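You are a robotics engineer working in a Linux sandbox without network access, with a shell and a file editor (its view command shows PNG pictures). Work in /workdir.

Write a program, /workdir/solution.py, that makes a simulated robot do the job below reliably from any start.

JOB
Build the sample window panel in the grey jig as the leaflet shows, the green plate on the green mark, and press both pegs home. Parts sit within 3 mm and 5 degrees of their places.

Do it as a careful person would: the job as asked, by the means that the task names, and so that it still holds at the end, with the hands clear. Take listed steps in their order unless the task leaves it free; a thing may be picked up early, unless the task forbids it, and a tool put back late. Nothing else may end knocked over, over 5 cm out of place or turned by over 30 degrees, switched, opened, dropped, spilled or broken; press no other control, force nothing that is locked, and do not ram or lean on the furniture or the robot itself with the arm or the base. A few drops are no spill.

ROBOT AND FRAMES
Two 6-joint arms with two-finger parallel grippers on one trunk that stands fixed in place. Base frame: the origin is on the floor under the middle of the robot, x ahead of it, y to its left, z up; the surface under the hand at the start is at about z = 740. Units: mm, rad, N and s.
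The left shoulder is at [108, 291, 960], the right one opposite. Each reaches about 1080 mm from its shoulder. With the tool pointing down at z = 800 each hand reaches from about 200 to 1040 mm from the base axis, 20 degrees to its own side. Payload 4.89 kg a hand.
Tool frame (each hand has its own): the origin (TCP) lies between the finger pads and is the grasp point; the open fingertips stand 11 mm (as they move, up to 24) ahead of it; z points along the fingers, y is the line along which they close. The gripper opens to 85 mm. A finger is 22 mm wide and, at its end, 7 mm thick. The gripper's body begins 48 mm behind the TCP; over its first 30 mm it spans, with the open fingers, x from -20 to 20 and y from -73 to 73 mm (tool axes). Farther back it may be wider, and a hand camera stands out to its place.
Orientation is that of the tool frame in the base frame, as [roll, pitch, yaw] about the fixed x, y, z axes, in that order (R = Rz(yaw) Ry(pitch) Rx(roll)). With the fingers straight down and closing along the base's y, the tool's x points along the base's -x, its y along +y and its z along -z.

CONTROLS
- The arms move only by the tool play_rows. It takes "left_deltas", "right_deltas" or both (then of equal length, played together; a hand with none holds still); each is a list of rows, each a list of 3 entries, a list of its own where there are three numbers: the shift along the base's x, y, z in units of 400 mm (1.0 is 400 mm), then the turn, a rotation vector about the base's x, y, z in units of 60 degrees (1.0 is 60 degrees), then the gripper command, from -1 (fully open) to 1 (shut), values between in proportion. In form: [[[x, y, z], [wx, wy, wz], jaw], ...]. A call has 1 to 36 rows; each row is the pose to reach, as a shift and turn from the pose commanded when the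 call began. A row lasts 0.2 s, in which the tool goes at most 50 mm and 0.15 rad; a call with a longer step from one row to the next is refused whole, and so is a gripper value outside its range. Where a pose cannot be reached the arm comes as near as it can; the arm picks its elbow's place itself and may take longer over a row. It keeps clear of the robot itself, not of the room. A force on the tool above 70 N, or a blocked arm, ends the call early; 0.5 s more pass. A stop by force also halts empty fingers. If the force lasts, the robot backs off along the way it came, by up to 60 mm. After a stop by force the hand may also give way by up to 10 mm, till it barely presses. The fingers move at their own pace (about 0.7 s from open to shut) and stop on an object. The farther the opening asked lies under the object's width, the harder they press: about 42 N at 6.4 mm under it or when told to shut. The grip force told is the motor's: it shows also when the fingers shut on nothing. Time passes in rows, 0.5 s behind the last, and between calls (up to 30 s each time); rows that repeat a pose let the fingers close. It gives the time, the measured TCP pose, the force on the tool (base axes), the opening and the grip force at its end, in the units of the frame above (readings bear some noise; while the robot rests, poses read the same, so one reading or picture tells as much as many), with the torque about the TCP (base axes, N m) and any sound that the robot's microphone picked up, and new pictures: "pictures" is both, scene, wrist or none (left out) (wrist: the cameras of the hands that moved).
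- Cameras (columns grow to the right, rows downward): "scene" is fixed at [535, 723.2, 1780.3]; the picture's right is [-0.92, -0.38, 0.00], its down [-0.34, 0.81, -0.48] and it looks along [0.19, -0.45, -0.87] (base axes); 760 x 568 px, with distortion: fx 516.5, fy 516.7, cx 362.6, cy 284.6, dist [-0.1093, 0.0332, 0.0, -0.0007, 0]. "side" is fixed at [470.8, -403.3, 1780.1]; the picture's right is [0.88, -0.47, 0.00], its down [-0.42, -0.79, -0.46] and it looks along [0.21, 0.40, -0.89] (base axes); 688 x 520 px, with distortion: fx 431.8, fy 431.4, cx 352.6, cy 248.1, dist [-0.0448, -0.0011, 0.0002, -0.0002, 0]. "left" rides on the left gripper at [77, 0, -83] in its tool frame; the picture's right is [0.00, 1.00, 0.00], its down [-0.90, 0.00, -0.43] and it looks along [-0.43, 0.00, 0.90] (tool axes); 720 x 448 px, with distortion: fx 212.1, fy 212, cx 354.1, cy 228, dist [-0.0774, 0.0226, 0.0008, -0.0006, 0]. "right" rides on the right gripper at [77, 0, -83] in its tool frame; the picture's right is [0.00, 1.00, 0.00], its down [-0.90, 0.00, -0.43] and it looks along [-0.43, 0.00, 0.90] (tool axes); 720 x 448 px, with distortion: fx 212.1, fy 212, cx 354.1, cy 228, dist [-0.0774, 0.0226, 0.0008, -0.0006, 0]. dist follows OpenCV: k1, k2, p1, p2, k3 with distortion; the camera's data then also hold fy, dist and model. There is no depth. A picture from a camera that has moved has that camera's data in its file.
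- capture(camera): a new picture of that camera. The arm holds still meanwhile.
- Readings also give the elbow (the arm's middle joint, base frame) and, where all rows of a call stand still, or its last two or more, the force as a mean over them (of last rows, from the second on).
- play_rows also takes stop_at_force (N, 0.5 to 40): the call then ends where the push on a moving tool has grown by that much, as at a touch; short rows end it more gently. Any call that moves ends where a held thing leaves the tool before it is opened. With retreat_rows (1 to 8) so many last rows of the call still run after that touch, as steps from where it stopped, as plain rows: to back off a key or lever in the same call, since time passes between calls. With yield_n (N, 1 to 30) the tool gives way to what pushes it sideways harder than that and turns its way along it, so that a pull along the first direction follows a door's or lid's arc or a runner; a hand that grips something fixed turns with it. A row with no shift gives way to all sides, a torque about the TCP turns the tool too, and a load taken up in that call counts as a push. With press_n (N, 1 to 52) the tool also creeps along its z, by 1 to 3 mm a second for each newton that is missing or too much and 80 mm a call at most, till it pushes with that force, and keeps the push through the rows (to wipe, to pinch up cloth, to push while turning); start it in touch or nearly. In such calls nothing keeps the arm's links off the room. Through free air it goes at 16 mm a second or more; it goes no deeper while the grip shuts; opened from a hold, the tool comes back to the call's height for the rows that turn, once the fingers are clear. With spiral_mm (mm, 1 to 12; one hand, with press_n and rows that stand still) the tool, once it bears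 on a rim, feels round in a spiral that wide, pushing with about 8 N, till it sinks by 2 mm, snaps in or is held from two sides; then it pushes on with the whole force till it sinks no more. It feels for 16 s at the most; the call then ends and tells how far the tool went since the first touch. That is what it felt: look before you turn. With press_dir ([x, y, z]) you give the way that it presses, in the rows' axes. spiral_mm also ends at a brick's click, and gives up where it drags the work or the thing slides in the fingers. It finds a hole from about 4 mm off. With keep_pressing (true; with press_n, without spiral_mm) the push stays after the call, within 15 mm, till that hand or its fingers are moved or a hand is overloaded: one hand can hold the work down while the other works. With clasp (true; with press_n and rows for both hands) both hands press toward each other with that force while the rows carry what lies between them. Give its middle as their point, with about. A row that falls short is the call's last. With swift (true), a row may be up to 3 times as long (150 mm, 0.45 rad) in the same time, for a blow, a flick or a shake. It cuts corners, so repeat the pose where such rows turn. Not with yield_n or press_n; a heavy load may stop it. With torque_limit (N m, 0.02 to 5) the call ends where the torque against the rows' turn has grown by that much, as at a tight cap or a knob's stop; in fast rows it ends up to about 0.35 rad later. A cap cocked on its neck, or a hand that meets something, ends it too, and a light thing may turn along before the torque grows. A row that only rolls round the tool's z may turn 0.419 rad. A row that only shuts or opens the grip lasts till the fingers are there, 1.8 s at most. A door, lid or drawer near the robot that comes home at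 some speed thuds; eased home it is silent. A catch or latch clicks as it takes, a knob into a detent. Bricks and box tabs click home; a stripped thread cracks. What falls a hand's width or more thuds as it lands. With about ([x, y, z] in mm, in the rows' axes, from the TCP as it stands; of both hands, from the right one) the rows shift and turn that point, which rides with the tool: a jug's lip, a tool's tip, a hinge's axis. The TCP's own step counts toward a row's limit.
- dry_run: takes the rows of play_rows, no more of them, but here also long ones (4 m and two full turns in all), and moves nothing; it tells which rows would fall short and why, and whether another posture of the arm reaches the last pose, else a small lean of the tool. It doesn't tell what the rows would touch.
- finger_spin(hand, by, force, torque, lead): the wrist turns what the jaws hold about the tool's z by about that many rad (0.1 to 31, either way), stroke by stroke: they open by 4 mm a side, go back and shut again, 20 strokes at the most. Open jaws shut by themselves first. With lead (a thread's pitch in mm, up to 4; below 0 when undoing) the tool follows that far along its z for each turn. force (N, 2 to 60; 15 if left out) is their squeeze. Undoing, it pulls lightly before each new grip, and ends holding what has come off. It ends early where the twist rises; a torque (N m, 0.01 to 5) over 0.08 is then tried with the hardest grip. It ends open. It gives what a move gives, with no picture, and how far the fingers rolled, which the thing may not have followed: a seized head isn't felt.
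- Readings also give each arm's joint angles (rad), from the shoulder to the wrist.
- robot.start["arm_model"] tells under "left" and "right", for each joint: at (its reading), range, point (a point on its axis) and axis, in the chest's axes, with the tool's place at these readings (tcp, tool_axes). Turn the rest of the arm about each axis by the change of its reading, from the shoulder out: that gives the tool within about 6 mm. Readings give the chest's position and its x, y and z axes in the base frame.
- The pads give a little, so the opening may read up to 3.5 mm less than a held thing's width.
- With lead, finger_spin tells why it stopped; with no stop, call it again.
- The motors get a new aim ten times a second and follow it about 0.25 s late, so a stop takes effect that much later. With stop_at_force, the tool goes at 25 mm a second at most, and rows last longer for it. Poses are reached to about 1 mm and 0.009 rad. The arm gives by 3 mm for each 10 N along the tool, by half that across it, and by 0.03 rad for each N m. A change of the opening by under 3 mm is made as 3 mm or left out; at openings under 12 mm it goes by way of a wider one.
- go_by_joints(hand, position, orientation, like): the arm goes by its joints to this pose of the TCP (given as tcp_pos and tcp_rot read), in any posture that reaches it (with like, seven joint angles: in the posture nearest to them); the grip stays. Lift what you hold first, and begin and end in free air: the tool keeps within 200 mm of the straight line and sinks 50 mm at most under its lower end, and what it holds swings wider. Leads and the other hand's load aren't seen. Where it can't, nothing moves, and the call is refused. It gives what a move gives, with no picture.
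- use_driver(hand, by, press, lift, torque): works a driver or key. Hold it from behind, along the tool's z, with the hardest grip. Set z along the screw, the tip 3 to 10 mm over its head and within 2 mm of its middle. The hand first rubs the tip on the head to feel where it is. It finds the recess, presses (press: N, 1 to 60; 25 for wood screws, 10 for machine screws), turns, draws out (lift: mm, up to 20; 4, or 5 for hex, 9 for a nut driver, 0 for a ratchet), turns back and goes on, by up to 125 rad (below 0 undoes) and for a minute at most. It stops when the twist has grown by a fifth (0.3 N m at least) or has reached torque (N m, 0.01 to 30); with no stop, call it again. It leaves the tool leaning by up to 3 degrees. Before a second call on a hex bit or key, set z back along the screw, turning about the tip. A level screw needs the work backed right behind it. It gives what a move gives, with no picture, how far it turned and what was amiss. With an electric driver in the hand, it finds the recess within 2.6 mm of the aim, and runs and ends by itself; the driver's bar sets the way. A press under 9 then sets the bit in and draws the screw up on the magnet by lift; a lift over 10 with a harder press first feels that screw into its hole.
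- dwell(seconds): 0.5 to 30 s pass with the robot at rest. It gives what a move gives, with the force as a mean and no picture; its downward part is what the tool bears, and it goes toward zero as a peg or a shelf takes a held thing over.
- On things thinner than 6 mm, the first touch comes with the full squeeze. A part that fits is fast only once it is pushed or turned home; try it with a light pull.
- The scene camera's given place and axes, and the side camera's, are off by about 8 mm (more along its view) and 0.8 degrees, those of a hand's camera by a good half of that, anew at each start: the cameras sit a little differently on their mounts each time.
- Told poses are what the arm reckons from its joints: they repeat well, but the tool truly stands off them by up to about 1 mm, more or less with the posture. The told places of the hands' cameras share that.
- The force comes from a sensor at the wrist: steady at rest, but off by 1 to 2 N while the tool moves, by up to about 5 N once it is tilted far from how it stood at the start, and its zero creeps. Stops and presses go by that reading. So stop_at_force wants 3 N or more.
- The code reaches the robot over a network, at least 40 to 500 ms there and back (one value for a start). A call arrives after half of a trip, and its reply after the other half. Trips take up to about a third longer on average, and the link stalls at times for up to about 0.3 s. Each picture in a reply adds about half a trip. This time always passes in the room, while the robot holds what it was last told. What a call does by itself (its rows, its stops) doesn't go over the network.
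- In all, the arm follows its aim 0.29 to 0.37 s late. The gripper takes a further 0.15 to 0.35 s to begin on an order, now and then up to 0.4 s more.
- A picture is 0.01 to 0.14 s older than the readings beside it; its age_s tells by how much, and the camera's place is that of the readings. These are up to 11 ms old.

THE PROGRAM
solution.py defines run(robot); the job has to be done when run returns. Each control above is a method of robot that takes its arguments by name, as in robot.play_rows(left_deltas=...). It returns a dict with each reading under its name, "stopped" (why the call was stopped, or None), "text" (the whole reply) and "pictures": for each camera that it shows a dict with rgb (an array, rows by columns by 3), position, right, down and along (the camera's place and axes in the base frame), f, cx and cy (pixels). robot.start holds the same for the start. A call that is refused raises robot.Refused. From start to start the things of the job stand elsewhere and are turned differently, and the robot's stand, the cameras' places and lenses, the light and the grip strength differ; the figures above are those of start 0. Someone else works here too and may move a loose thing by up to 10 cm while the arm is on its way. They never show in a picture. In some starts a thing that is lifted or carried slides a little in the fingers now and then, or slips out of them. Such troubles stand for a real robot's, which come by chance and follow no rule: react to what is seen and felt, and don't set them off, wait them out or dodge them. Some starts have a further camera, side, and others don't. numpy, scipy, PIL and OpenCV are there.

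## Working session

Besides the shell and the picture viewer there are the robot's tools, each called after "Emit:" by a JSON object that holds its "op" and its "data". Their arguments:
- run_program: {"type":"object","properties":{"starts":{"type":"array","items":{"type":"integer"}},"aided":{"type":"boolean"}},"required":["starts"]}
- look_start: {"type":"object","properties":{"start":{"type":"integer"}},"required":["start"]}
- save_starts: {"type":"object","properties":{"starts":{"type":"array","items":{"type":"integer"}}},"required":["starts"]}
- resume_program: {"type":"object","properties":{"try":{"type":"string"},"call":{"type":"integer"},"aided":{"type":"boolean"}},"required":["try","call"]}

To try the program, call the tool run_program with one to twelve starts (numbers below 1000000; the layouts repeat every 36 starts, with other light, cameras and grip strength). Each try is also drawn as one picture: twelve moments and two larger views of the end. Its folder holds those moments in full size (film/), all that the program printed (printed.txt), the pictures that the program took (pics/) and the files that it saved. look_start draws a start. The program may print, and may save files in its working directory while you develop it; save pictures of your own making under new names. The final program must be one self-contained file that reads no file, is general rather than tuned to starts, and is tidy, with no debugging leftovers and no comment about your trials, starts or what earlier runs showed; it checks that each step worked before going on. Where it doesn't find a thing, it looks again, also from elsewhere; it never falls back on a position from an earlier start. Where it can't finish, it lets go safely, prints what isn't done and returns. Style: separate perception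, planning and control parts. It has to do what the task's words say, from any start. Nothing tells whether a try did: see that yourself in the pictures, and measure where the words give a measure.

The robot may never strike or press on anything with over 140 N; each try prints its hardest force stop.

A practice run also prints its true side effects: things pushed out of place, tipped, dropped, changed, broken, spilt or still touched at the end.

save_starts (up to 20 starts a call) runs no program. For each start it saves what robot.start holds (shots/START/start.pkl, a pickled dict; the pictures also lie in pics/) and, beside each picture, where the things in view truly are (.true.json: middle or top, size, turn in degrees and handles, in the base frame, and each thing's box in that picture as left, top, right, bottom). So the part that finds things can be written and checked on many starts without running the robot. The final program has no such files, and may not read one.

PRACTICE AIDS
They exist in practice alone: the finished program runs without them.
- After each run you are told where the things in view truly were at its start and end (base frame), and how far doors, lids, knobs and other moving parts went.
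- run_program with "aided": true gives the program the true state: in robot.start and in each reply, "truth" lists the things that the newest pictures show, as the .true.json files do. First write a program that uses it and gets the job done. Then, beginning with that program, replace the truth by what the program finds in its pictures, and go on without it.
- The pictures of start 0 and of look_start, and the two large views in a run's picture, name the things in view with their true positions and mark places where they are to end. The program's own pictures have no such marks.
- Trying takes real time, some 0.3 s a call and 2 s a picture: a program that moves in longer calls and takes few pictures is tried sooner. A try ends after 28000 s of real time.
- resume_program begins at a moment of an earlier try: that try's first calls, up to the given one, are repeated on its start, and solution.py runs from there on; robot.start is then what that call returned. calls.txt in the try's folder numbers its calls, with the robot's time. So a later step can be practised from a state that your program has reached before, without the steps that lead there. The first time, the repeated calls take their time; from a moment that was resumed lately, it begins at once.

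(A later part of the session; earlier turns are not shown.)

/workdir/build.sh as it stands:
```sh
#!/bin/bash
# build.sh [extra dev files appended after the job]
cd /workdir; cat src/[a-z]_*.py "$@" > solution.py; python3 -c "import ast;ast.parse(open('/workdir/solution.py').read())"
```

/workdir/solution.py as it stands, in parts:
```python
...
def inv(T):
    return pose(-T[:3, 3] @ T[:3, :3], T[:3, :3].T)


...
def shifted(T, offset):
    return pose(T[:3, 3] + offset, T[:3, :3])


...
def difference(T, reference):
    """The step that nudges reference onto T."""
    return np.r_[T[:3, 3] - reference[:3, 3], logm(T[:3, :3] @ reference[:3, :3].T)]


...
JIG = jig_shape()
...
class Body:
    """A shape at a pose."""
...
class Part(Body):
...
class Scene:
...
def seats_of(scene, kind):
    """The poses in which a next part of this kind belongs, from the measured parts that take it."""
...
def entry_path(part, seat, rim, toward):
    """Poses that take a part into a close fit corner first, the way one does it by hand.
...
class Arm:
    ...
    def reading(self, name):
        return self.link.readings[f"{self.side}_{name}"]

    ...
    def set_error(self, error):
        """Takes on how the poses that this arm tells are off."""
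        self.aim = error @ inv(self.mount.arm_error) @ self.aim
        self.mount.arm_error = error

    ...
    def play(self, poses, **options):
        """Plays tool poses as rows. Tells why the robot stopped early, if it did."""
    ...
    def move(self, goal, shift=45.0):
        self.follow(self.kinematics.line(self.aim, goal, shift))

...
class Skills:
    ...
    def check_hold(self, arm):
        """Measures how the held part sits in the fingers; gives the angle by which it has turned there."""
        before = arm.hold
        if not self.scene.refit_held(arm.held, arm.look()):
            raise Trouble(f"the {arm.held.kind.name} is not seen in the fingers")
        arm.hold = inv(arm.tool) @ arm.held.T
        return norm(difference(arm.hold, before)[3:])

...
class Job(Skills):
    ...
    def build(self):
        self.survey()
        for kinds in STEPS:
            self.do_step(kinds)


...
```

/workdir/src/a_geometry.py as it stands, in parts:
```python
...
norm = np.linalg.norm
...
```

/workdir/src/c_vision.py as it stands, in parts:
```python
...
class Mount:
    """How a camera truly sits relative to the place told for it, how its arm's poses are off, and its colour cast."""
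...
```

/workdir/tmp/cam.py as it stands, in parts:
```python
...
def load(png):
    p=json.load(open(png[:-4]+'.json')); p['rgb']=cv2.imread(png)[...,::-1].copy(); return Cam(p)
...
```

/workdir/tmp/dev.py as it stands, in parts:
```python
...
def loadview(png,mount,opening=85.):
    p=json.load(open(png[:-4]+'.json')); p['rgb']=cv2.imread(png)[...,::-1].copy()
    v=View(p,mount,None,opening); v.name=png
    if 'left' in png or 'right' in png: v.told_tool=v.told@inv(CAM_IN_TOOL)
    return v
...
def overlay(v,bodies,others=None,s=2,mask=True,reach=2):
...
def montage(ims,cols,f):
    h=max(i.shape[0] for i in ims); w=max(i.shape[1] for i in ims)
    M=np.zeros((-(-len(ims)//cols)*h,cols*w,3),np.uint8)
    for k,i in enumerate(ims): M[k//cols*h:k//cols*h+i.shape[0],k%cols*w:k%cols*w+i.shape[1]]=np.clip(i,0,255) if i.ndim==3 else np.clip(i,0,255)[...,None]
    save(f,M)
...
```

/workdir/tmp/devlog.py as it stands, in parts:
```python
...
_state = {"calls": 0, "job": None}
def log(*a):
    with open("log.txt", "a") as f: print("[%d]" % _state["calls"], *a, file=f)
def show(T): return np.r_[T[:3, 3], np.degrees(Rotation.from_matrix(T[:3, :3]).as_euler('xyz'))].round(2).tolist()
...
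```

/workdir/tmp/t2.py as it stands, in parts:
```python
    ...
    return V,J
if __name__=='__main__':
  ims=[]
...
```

```bash
cd /workdir/runs && for s in 1 17 27; do echo == $s; grep -E "move|refit_held|after desc|seated" 010_start$s/log.txt | sed -e 's/off(part axes)//' -e 's/refit_//' | awk '/move/{printf "\n%s %s %s:",$3,$4,$5; next} /held/{sub(/.*(True|False)/,""); printf " H%s",$0; next} /after/{sub(/.*descent/,""); sub(/mrad.*/,""); printf " D%s",$0;next} /seated at/{sub(/.*at/,""); printf " S%s",$0}' | tr -s ' ' | cut -c1-260; done
```

```text
== 1

sole plate L: H [0.9, 0.9, 0.9] [ 0.1 -0.2 0.1] [ 0.1 2.4 -0.6] H [0.87, 0.87, 0.85] [ 0. -0.1 0.3] [-0. 2.5 1.6] D False [ 0.5 -0.2 -0.5] S [0.24, 160.75, 30.52, -0.0, 0.43, -179.97]
head plate L: H [0.95] [-1.3 0.5 0.7] [-0.1 -9.9 -1.4] H [0.92] [-0. -0.1 0.3] [ 0.1 -10. 0.2] D False [ 0. -0. -0.3] S [0.27, -161.11, 30.12, -0.01, -0.49, 0.02]
stud L c0.0: H [0.93] [-0.4 0.3 2.7] [ -0. -10.5 -2. ] H [0.93] [-0.1 0.3 -1.7] [-0. 8. 1.4] D False [ 0.2 0.3 -0.7] S [80.53, -0.18, 30.0, -0.0, -0.43, 90.01]
stud L c0.0: H [0.89, 0.89, 0.89] [-0.3 -1. 0.1] [ 0.3 1.9 -4.4] H [0.82, 0.82, 0.82] [-0.3 -0. -0.1] [ 0. -0.1 2.6] D False [-0.1 0.1 -1. ] S [-80.66, 0.06, 30.06, 0.0, -0.03, -90.0]
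trimmer L c0.0: H [0.96] [-0.2 0.3 -0.2] [-0.1 -2.5 1.2] H [0.93] [-0.1 0.4 0.2] [-0.1 8.7 -2.7] D False [ 0.3 0.4 -0.7] S [1.98, 74.57, 31.09, 0.0, -0.79, -0.14]
trimmer L c0.0: H [1.0] [-0.4 0.3 -0.4] [ -0.1 -14.3 -1.5] H [0.96] [ 0.1 0. -0. ] [ 0. -2.7 -2.1] D False [ 0.8 -0.2 -0.5] S [1.52, -75.29, 31.08, 0.01, -0.47, 0.07]
insulation block R: H [0.97] [-0.2 0.2 0.4] [-0. -5.3 -1.4] H [1.0] [-0.5 0.4 -0.1] [-0.1 -5.2 0.1] D False [-0.2 0.4 16.2] S [-0.07, -118.2, 30.5, 0.0, 0.0, 0.0]
insulation block R: H [1.0] [ 0.1 -0.1 0.1] [-0. 4.1 -0.1] H [1.0] [ 0.4 -0.6 0.7] [ 0.1 -3.9 -1.5] D False [ 0.2 -0.1 15.8] S [-0.07, 117.66, 30.5, 0.0, 0.0, 180.0]
board R c0.0: H [0.96] [-1.7 -0.7 -0. ] [ 1.3 5. -3.3] D False [ 0.2 -0.2 0. ] S [0.91, -0.34, 67.56, -0.04, -0.03, 89.75]
== 17

sole plate L: H [0.95] [ 0.4 -0.8 0.7] [0.2 5.1 0.9] H [0.89, 0.88, 0.88] [-0.2 -0.4 -0.3] [ 0.1 -7.8 0.6] D False [ 0. -0.3 -1.3] S [-1.03, 160.9, 31.56, 0.01, -0.18, -179.97]
head plate L: H [0.96] [-1. 0.9 1. ] [-0.3 -7.4 -1.6] H [0.98] [ 0.2 0.5 -0.2] [-0.2 -0.2 0.7] D False [ 0.7 0.3 -0.9] S [-0.75, -161.02, 31.71, 0.0, 0.19, 0.12]
stud L c0.0: H [0.86, 0.85, 0.83] [ 0. -0.2 -0. ] [ 0.1 4.2 -0.4] H [0.77, 0.82, 0.82] [-1.6 -0.1 -1.1] [ 0.1 -29.3 0.7] D False [-1.3 0.7 -1.9] S [-81.16, -0.87, 29.58, -0.0, -0.43, -90.0]
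stud L c0.0: H [0.82, 0.82, 0.82] [0.7 0.7 0.3] [-0.2 23. 2.9] H [0.85, 0.85, 0.88] [ 0.1 0.5 -0.4] [ -0.2 -46.9 1.3] H [0.85, 0.85, 0.85] [ 0.1 -0. 0.2] [-0. -1.9 2.4] H [0.85, 0.85, 0.85] [0.4 0.2 0. ] [-0. -9.2 -4.2] D False [-0.2 -0. -1.2] S [80.56, 0.56, 
trimmer L c0.0: H [0.93] [-1.1 1.4 0. ] [-0.3 -9.2 -3.6] H [0.93] [ 0.1 -0.2 0.8] [ 0.1 -14.4 0.3] D False [ 0.6 -0.1 -0.8] S [0.09, 74.67, 29.4, 0.0, 0.04, 0.48]
trimmer L c0.0: H [0.93] [-1.3 0.8 0.2] [ -0.2 -10. -0.1] H [0.93] [-0.6 0.3 0.1] [-0.1 -8.6 0.5] D False [ 0.1 0.4 -1.5] S [2.55, -74.95, 29.97, 0.0, -0.25, 0.61]
insulation block R: H [1.0] [ 0.8 -1.2 -0.3] [ 0.3 -1.1 4.9] H [0.97] [-0.3 -0.4 0.9] [0.1 3.6 1.3] D False [-0.1 -0.6 16.5] S [1.49, -116.83, 31.6, -0.0, -0.82, 0.18]
insulation block R: H [0.78, 0.78, 0.37] [-1.2 0.8 0.2] [-0.2 12.2 -3.3] H [0.75, 0.75, 0.73] [-0.2 0. 0.6] [-0. 0.5 -0.3] D False [-0.6 0.2 15.6] S [1.18, 116.91, 35.67, -0.0, -1.19, -179.69]
board R c0.0: H [0.93] [-2.6 -1. -1.2] [-0.8 6.7 0.4] D False [-0.1 0. -0.6] S [-0.48, -0.1, 67.9, 0.15, -0.22, 90.04]
== 27

sole plate L: H [0.93] [-0.2 0.3 0.2] [-0.1 -3.9 5. ] H [0.89, 0.82, 0.62] [-0. -0.1 -0.2] [ 0.1 4.6 -5.3] D False [-0.3 0.2 -1. ] S [-0.77, 161.29, 31.39, -0.0, -0.18, 179.95]
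head plate L: H [0.93] [-0.4 0.7 0.2] [ -0.1 -11.5 -1.1] H [0.95] [ 0.2 -0.4 -0.2] [0.1 6.6 0.3] D False [ 0.2 0.1 -0.1] S [-0.18, -160.82, 30.38, -0.0, -0.33, -0.02]
stud L c0.0: H [0.9] [-0.5 -0.5 -0.6] [ 0.1 11.3 -2.8] H [0.87, 0.87, 0.87] [ 0. 0.4 -0.5] [-0.1 30.6 0.2] D False [-0.4 0.5 -2.5] S [-81.05, 0.05, 30.6, -0.0, -0.88, -89.8]
stud L c0.0: H [0.93] [0.5 0.7 1.2] [-0.1 0.9 -1. ] H [0.85, 0.88, 0.88] [-0.9 0.3 -0.7] [-0. 6.7 -0.3] D False [-0.3 -0.3 -0.8] S [80.64, 0.45, 30.4, 0.0, -0.42, 89.96]
trimmer L c0.0: H [0.93] [ 0.3 0.6 -1.1] [-0.1 -9.8 -1.1] H [0.9, 0.93] [-0.7 -0.2 -0.5] [ 0.1 20.2 -0.1] D False [ 0.8 -0.4 -1.7] S [-1.14, 74.92, 30.03, 0.0, -0.2, 0.12]
trimmer L c0.0: H [0.93] [-0.3 -0.1 -1.5] [ 0. 0.9 -0.6] H [0.93] [-0.3 0.4 -0.2] [-0.1 9.6 0.1] D False [-0. 0.2 -1.8] S [1.58, -74.75, 31.0, 0.0, -1.1, 0.11]
insulation block R: H [1.0] [-0.6 0.5 -0.2] [ 0. -9.5 -3.9] H [1.0] [-0.1 0.1 -0. ] [ 0. -0.1 -1. ] D False [-0.2 -0. 16. ] S [-0.21, -117.79, 30.5, 0.0, 0.0, 0.0]
insulation block R: H [0.95] [-0.1 0.6 -0.9] [-0.1 -3.1 -2.2] H [0.97] [-0.3 0. 0.4] [ 0. -0.2 0.6] D False [-0.4 0.1 15.8] S [-0.21, 118.1, 30.5, 0.0, 0.0, 0.0]
board R c0.0: H [0.95] [-1.2 -0.9 -1.6] [ 1.3 4.3 -0.4] D False [ 0.2 -0.2 -0.6] S [-0.24, 1.14, 67.61, 0.05, -0.14, 89.71]
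```

```bash
cd /workdir && cat > tmp/mkresume.py <<'E'
"""mkresume.py RUN START CALL script.py : builds solution.py that restores the state of the look at CALL and runs script's experiment(job)"""
import sys,pickle,base64,subprocess,numpy as np
run,start,call,script=sys.argv[1],int(sys.argv[2]),int(sys.argv[3]),sys.argv[4]
L=pickle.load(open(f'/workdir/runs/{run}_start{start}/looks.pkl','rb'))
S=pickle.load(open(f'/workdir/shots/{start%36}/start.pkl','rb'))
e=[l for l in L if l['call']<=call][-1]
mounts={s:[l for l in L if l['side']==s and l['call']<=max(call,40)][-1]['mount'] for s in('left','right')}
def tl(x):
    if isinstance(x,np.ndarray): return x.tolist()
    if isinstance(x,(list,tuple)): return [tl(a) for a in x]
    if isinstance(x,dict): return {k:tl(v) for k,v in x.items()}
    return x
st=dict(e=tl(e),mounts=tl(mounts),model=tl(S['arm_model']),chest=tl(S['chest position']))
open('/workdir/tmp/_res.py','w').write('\n_ST=%r\n'%st+'''
def run(robot):
    robot.start.setdefault("arm_model", _ST["model"]); robot.start.setdefault("chest position", _ST["chest"])
    job = Job(robot); e = _ST["e"]; _state["calls"] = %d
    job.scene = Scene(Body(JIG, np.array(e["jig"])))
    kinds = {v.name: v for v in globals().values() if isinstance(v, Kind)}
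    for arm in job.arms:
        m = _ST["mounts"][arm.side]; arm.mount.T = np.array(m[0]); arm.set_error(np.array(m[1])); arm.mount.balance = np.array(m[2], np.float32)
    for name, T, seated, held in e["parts"]:
        p = Part(kinds[name], np.array(T)); p.seated = seated; job.scene.parts.append(p)
        if held:
            arm = job.left if e["side"] == "left" else job.right
            arm.held, arm.hold, arm.jaw = p, inv(arm.tool) @ p.T, 1.0
    try: experiment(job)
    except Trouble as t: print("Trouble", t)
'''%call+open(script).read())
subprocess.run(['/workdir/build.sh','tmp/devlog.py','tmp/_res.py'],cwd='/workdir')
E
cat > tmp/x1.py <<'E'
def experiment(job):
    arm = job.left; part = arm.held; sc = job.scene
    for p in sc.seated(): log(p.kind.name, show(inv(sc.jig.T) @ p.T))
    seat = seats_of(sc, part.kind)[0]; log("seat", show(inv(sc.jig.T) @ seat))
    job.check_hold(arm)
    R = seat[:3, :3]
    for rep in range(2):
        rows = [T @ inv(arm.hold) for T in entry_path(part, seat, 63, arm.kinematics.base)]
        arm.move(rows[0], 20); arm.play([rows[0]] * 3); f0 = arm.force; t0 = np.array(arm.reading("wrist_torque"))
        for k in range(6):
            arm.play(rows[1 + 5 * k:6 + 5 * k])
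            d = difference(arm.tool, rows[5 + 5 * k])
            log("stage", k + 1, "err", d[:3] @ R, d[3:] @ R * 1000, "F", (arm.force - f0) @ R, "T(mNm)", (np.array(arm.reading("wrist_torque")) - t0) @ R * 1000)
            h = arm.hold; job.check_hold(arm); arm.hold = h
        arm.move(shifted(arm.aim, Z * 40), 10); job.check_hold(arm)
E
python3 tmp/mkresume.py 010 26 94 tmp/x1.py
```

```text
(no output)
```

Emit:
{"op": "resume_program", "data": {"try": "010_start26", "call": 94}}

```text
start 26: the program ran to its end; ended at 240 s after 33 calls; force stops 0; side effects: wp stud0 is still touched; picture: runs/011_start26/film.png
truly, at the start (base frame, mm): sole plate middle [521.0, 548.0, 771.0], turned 175.0 degrees; head plate middle [563.0, 656.0, 771.0], turned -176.0 degrees; wall stud middle [609.0, 414.0, 771.0], turned -1.0 degrees; window trimmer middle [900.0, 472.0, 771.0], turned -177.0 degrees; insulation block middle [488.0, -389.0, 770.0], turned -134.0 degrees; wall stud middle [659.0, 481.0, 771.0], turned 0.0 degrees; window trimmer middle [840.0, 56.0, 771.0], turned -92.0 degrees; insulation block middle [667.0, -356.0, 770.0], turned -150.0 degrees; sheathing board middle [675.0, -170.0, 776.0], turned 0.0 degrees; oak peg middle [705.0, 547.0, 749.0], turned 101.0 degrees; oak peg middle [875.0, 652.0, 749.0], turned -41.0 degrees
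truly, at the end (base frame, mm): sole plate middle [630.0, 321.0, 789.0], turned -180.0 degrees; head plate middle [629.0, -2.0, 789.0], turned 0.0 degrees; wall stud middle [710.0, 160.0, 880.0], turned 90.0 degrees; window trimmer middle [900.0, 472.0, 771.0], turned -177.0 degrees; insulation block middle [488.0, -389.0, 770.0], turned -134.0 degrees; wall stud middle [549.0, 159.0, 789.0], turned -90.0 degrees; window trimmer middle [840.0, 56.0, 771.0], turned -92.0 degrees; insulation block middle [667.0, -356.0, 770.0], turned -150.0 degrees; sheathing board middle [675.0, -170.0, 776.0], turned 0.0 degrees; oak peg middle [705.0, 547.0, 749.0], turned 101.0 degrees; oak peg middle [875.0, 652.0, 749.0], turned -41.0 degrees; leaflet middle [994.0, 160.0, 923.0], turned -90.0 degrees
```

```bash
cd /workdir/runs && cat 011_start26/log.txt | sed 's/refit_held stud True//' | cut -c1-150; ls 011_start26/pics | grep png | tr '\n' ' '
```

```text
[94] stud [-81.14, -1.04, 29.33, 0.01, -0.52, -89.95]
[94] sole plate [-0.73, 161.17, 31.5, 0.01, -0.06, 179.96]
[94] head plate [-0.1, -161.23, 30.66, 0.0, -0.12, -0.01]
[94] seat [80.58, -0.07, 31.5, 0.0, 0.0, 90.12]
[95]      [0.83, 0.88, 0.88] [-0.8 -0.1  2. ] [ 0.  12.8 -1.1]
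[98] stage 1 err [-0.1 -0.4  0.1] [-3.  -8.8 -1. ] F [-0.5  0.3  0.1] T(mNm) [-40.1 -59.9  20. ]
[99]      [0.93] [-0.5  0.3 -1.4] [-0.1 -7.8 -1.5]
[100] stage 2 err [0.2 0.1 0. ] [-5.  -8.8 -1. ] F [-0.3  0.  -0. ] T(mNm) [-10.1 -40.   10. ]
[101]      [0.9, 0.9] [-0.6  0.4 -1.1] [-0.1 -7.2 -1.5]
[102] stage 3 err [0.7 0.  0.2] [-3.  -3.4 -2.3] F [-0.6  0.1 -0. ] T(mNm) [-30.1 -80.   10. ]
[103]      [0.88, 0.88, 0.88] [-1.   0.3 -1.9] [-0.1 -4.5 -2.1]
[104] stage 4 err [ 0.7 -0.5  0.3] [-6.  -1.4  4.6] F [-0.3 -2.2  0.3] T(mNm) [-80.    0.1 230. ]
[105]      [0.9] [-0.7 -0.2 -1.3] [ 0.  -6.7 -4.4]
[106] stage 5 err [ 0.3 -0.6  1.3] [-11.7  -8.2   0.9] F [ 0.3 -2.8  2.9] T(mNm) [-170.5 -289.7  160. ]
[107]      [0.88, 0.88, 0.68] [-0.8  0.4 -1.5] [-0.1 -8.7 -1.8]
[108] stage 6 err [-0.1  0.2  0.7] [ -2.7 -13.2  -3. ] F [-2.6 -1.1  2.7] T(mNm) [ -50.7 -399.9   -0. ]
[109]      [0.88, 0.88, 0.86] [-0.6  0.3 -1. ] [ -0.1 -48.2  -1.7]
[111]      [0.88, 0.88, 0.88] [-0.2  0.2 -0. ] [ -0.1 -15.9   6.7]
[114] stage 1 err [ 0.3  0.  -0.2] [-0.9 -2.8 -2.7] F [0.2 0.5 0.6] T(mNm) [-60.   30.1 -10. ]
[115]      [0.86, 0.86, 0.86] [-0.3  0.4 -1.3] [ -0.1 -28.   -3.4]
[116] stage 2 err [-0.4  0.  -0.4] [-0.9 -2.8 -2.7] F [ 0.   0.5 -0.1] T(mNm) [-100.     0.2  -20. ]
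[117]      [0.83, 0.83, 0.83] [-0.2  0.5 -0.9] [ -0.1 -27.2  -3.4]
[118] stage 3 err [ 0.  -0.   0.3] [ 0.9 -2.5  1. ] F [0.3 0.9 1.1] T(mNm) [-69.7 160.1 -60. ]
[119]      [0.88, 0.88, 0.88] [-0.4  0.3 -1.4] [ -0.  -16.4  -6.8]
[120] stage 4 err [ 0.3 -0.2  0.3] [-3.1 -4.4 11. ] F [ 0.8 -1.9  0.4] T(mNm) [-120.    20.2  260. ]
[121]      [0.88, 0.86, 0.88] [-0.1  0.  -0.1] [ -0.  -11.5  -3.4]
[122] stage 5 err [-0.5 -0.3  0.6] [-4.8 -1.   8.7] F [ 0.6 -1.9  1.9] T(mNm) [-190.     0.3  180. ]
[123]      [0.88, 0.88, 0.88] [-0.2  0.5 -1.6] [ -0.1 -24.9  -6.2]
[124] stage 6 err [-0.3  0.   0.8] [-2.8 -8.   1.7] F [-1.3 -0.6  3. ] T(mNm) [-100.4 -229.8  -20. ]
[125]      [0.88, 0.88, 0.9] [ 0.5  0.4 -1.6] [ -0.1 -39.9  -5.3]
[127]      [0.93] [-0.  -0.1 -0. ] [ -0.  -15.2   1. ]
117_left.png 118_left.png 122_left.png 124_left.png 126_left.png 128_left.png 131_left.png 133_left.png 135_left.png 139_left.png 141_left.png 144_left.png 146_left.png 148_left.png 150_left.png 152_left.png 
```

```bash
cd /workdir && cat > tmp/ov.py <<'E'
"""ov.py RUN START CALL... : overlay of the model as it was AFTER the look at these calls (or before with -b)"""
exec(open('/workdir/tmp/dev.py').read())
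KINDS={v.name:v for v in list(globals().values()) if isinstance(v,Kind)}
def run_looks(run,start):
    d=f'/workdir/runs/{run}_start{start}'; L=pickle.load(open(d+'/looks.pkl','rb'))
    P=[(f,json.load(open(f[:-4]+'.json'))) for f in sorted(glob.glob(d+'/pics/*.png')) if 'left' in f or 'right' in f]
    for l in L:
        l['file']=min(P,key=lambda p:norm(np.array(p[1]['position'])-l['told'][:3,3])+100*norm(np.array(p[1]['along'])-l['told'][:3,2]))[0]
    return L
def view_of(l):
    M=Mount(); M.T,M.arm_error,M.balance=l['mount']; return loadview(l['file'],M,l['opening'])
def scene_of(l):
    sc=Scene(Body(JIG,l['jig']))
    for n,T,seated,held in l['parts']:
        p=Part(KINDS[n],T); p.seated=seated; p.held=held; sc.parts.append(p)
    return sc
if __name__=='__main__':
    a=[x for x in sys.argv[1:] if x[0]!='-']; L=run_looks(a[0],a[1]); ims=[]
    for c in map(int,a[2:]):
        l=min(L,key=lambda l:abs(l['call']-c)); v=view_of(l); sc=scene_of(l)
        im=overlay(v,[] if '-r' in sys.argv else sc.parts,sc.bodies,s=2 if len(a)==3 else 1,mask=False); cv2.putText(im,str(l['call']),(5,20),0,.7,(255,255,0),2); ims.append(im)
    montage(ims,1 if len(ims)==1 else 2,'/workdir/tmp/a.png')
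E
grep -B8 -A3 "False" runs/010_start4/log.txt | grep -v "after\|before" | cut -c1-130 | sed -n '/trimmer/p' | head -12; tail -22 runs/010_start12/log.txt | cut -c1-140
```

```text
[102]     refit trimmer True [0.99] [ 0.1  0.7 -0.5] [0.  0.1 2.4]
[102] move trimmer R c0.0 (s0 p0 r0 d28) [876.6, -50.23, 770.44, 0.02, -0.01, 77.11]
[104]     refit trimmer True [0.98] [0.2 0.2 0.2] [-0.  -0.8  0.7]
[109]     refit_held trimmer True [0.97] [ 0.1 -0.2 -0.2] [ 0.  -7.8 -0.4]
[112]     refit_held trimmer True [0.67, 0.96] [ 0.1 -0.1  0.9] [ 0.1 47.9 -2.1]
[115]     refit_held trimmer False [0.19, 0.11, 0.31] [0. 0. 0.] [0. 0. 0.]
[122]     refit trimmer True [1.0] [-0.2  0.1 -0.7] [-0.   0.2  0.7]
[122] move trimmer L c0.0 (s0 p0 r0 d28) [881.14, 166.82, 771.08, 0.01, 0.02, 83.03]
[124]     refit trimmer True [1.0] [-0.1  0.4 -0.5] [-0.1 -0.2 -1.2]
[129]     refit_held trimmer True [0.63, 0.9, 0.77] [-0.1  1.4 -0.5] [ -0.3 -10.9  -5. ]
[132]     refit_held trimmer True [0.79, 0.77, 0.81] [-2.7 -0.1  0.1] [  0.  -26.1  -0.1]
[136]     refit_seated trimmer True [0.97] [ 1.2 -0.  -0.7] [ 0.  -2.2  0.2]
[71]     refit stud True [0.98, 0.8] [ 0.8  2.  -0.2] [ 0.  -0.1 -7.8]
[71] move stud L c0.0 (s0 p0 r0 d28) [702.6, 381.2, 769.62, 0.05, -0.25, -2.12]
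[73]     refit stud True [0.97, 0.72] [-1.7  0.3  0.1] [0.  0.1 0.1]
[75]    gripped 38.0 33.7 [ 0.5  0.2 -0.8]
[78]     refit_held stud True [0.91] [-1.2 -0.5 -2.4] [  0.1 -14.4  -4.7]
[79]    before entry off(part axes) [-0.2  0.5 -0.2] mrad [-2.   0.1 -3.6]
[80]    after entry None off(part axes) [-0. -0. 51.] mrad [ 0.7 -0.4 -1.4] [-0.6 -0.3  0.9] [-0.07, -0.07, -0.01]
[81]     refit_held stud True [0.91] [ 0.  -0.3 -1.2] [ 0.1 25.1  1.9]
[82]    after descent False off(part axes) [-0.2  0.  -2. ] mrad [0.9 3.7 0.6] [-0.5  0.2  2.1] [0.0, -0.03, 0.02]
[85]     refit_seated stud True [0.97] [ 1.4  0.6 -1.7] [ -0.  -17.6   1.9]
[85]    seated at [-80.26, -1.51, 29.82, -0.0, -1.01, -90.03]
[87]     refit stud True [0.97, 0.74] [-0.2 -1.6  0.6] [-0.   0.2  0.7]
[87] move stud L c0.0 (s0 p0 r0 d28) [671.84, 311.66, 769.21, 0.02, 0.21, 176.78]
[89]     refit stud True [0.95, 0.66] [2.2 0.  0.3] [ 0.  -0.3 -0. ]
[92]    gripped 38.0 33.8 [0.2 0.3 0.6]
[93] STOP stopped in row 5 (left hand): the held thing left the tool; the commanded pose is now the measured one
[100]     refit stud True [0.72, 0.64] [ 0.6  0.3 -0.1] [-0.  -0.3 -0.5]
[100] move stud L c0.0 (s0 p0 r0 d28) [669.16, 289.71, 773.37, -0.02, -0.02, -0.07]
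[102]     refit stud True [0.69, 0.52] [8.  0.  0.4] [-0.  -0.2 -0. ]
[111]     refit stud True [0.65, 0.61] [-0.1  0.1 -0.1] [ 0.   0.  -1.6]
[111] move stud L c2.5 (s0 p0 r0 d16) [669.74, 291.55, 772.42, -0.01, -0.01, -0.12]
[113]     refit stud True [0.73, 0.6] [ 0.1 -0.2 -0.8] [ 0.  -0.7  0.8]
```

```bash
cd /workdir/tmp && python3 ov.py 010 4 109 112 115 129 && cp a.png b.png && python3 ov.py 010 12 89 96 98 100 -r
```

```text
(no output)
```

View /workdir/tmp/b.png

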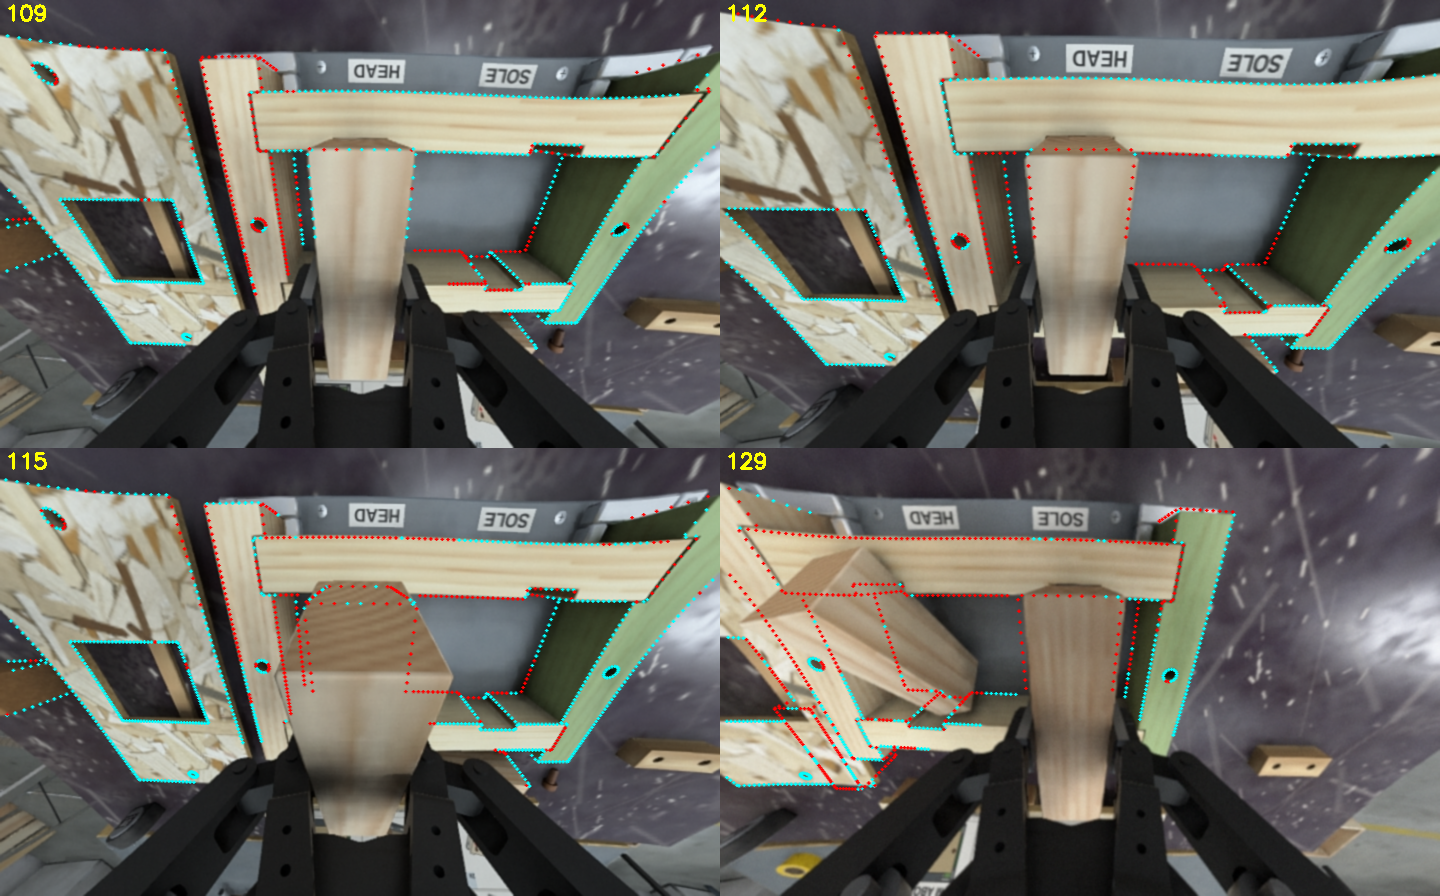

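View /workdir/tmp/a.png

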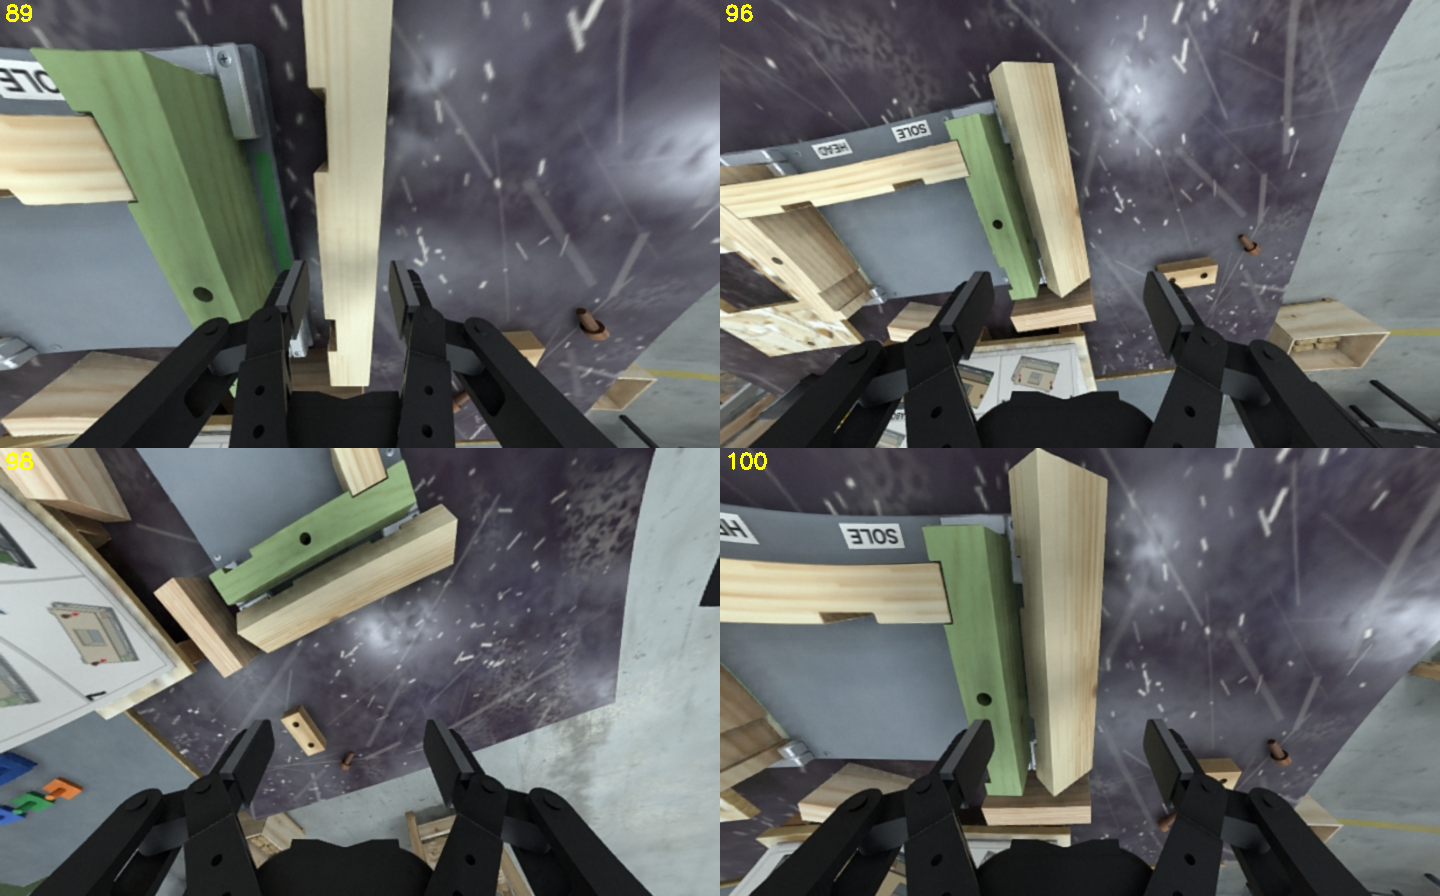

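```bash
cd /workdir && sed -n '/^\[106/,/^\[115/p' runs/010_start4/log.txt | cut -c1-170; grep "seated at" runs/010_start4/log.txt; cd tmp; python3 - <<'E'
__name__='x'; exec(open('ov.py').read())
L=run_looks('010',4); ims=[]
for c in (109,112):
    l=min(L,key=lambda l:abs(l['call']-c)); im=cv2.imread(l['file'])[110:200,285:445,::-1]; ims.append(cv2.resize(im,None,fx=4,fy=4,interpolation=cv2.INTER_CUBIC))
L=run_looks('010',1)
for l in [l for l in L if 128<l['call']<135][:2]:
    im=cv2.imread(l['file'])[110:200,285:445,::-1]; ims.append(cv2.resize(im,None,fx=4,fy=4,interpolation=cv2.INTER_CUBIC))
montage(ims,2,'a.png')
E
```

```text
[106]    gripped 38.0 25.5 [ 0.2 -0.2 -0.1]
[109]     refit_held trimmer True [0.97] [ 0.1 -0.2 -0.2] [ 0.  -7.8 -0.4]
[110]    before entry off(part axes) [ 0.2 -0.7 -0. ] mrad [-1.  -1.2  2.4]
[111]    after entry None off(part axes) [ 1.5  0.1 53. ] mrad [ 1.6 -0.8 -1.5] [ 4.  -0.4  3.7] [0.12, 0.07, -0.07]
[112]     refit_held trimmer True [0.67, 0.96] [ 0.1 -0.1  0.9] [ 0.1 47.9 -2.1]
[113]    after descent True off(part axes) [ 1.9 -0.1 23.6] mrad [-1.4 14.  -7.7] [ 2.4 -0.5  1.5] [0.04, 0.12, -0.02]
[115]     refit_held trimmer False [0.19, 0.11, 0.31] [0. 0. 0.] [0. 0. 0.]
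[51]    seated at [-0.89, 160.99, 32.44, -0.0, 0.02, -179.83]
[67]    seated at [-0.07, -160.61, 30.28, 0.0, -0.39, 0.03]
[83]    seated at [-80.86, -0.47, 30.68, -0.0, -0.8, -89.77]
[99]    seated at [81.0, 0.74, 30.36, -0.0, -0.6, 90.0]
[136]    seated at [1.11, 75.13, 30.84, 0.0, -0.13, 0.49]
```

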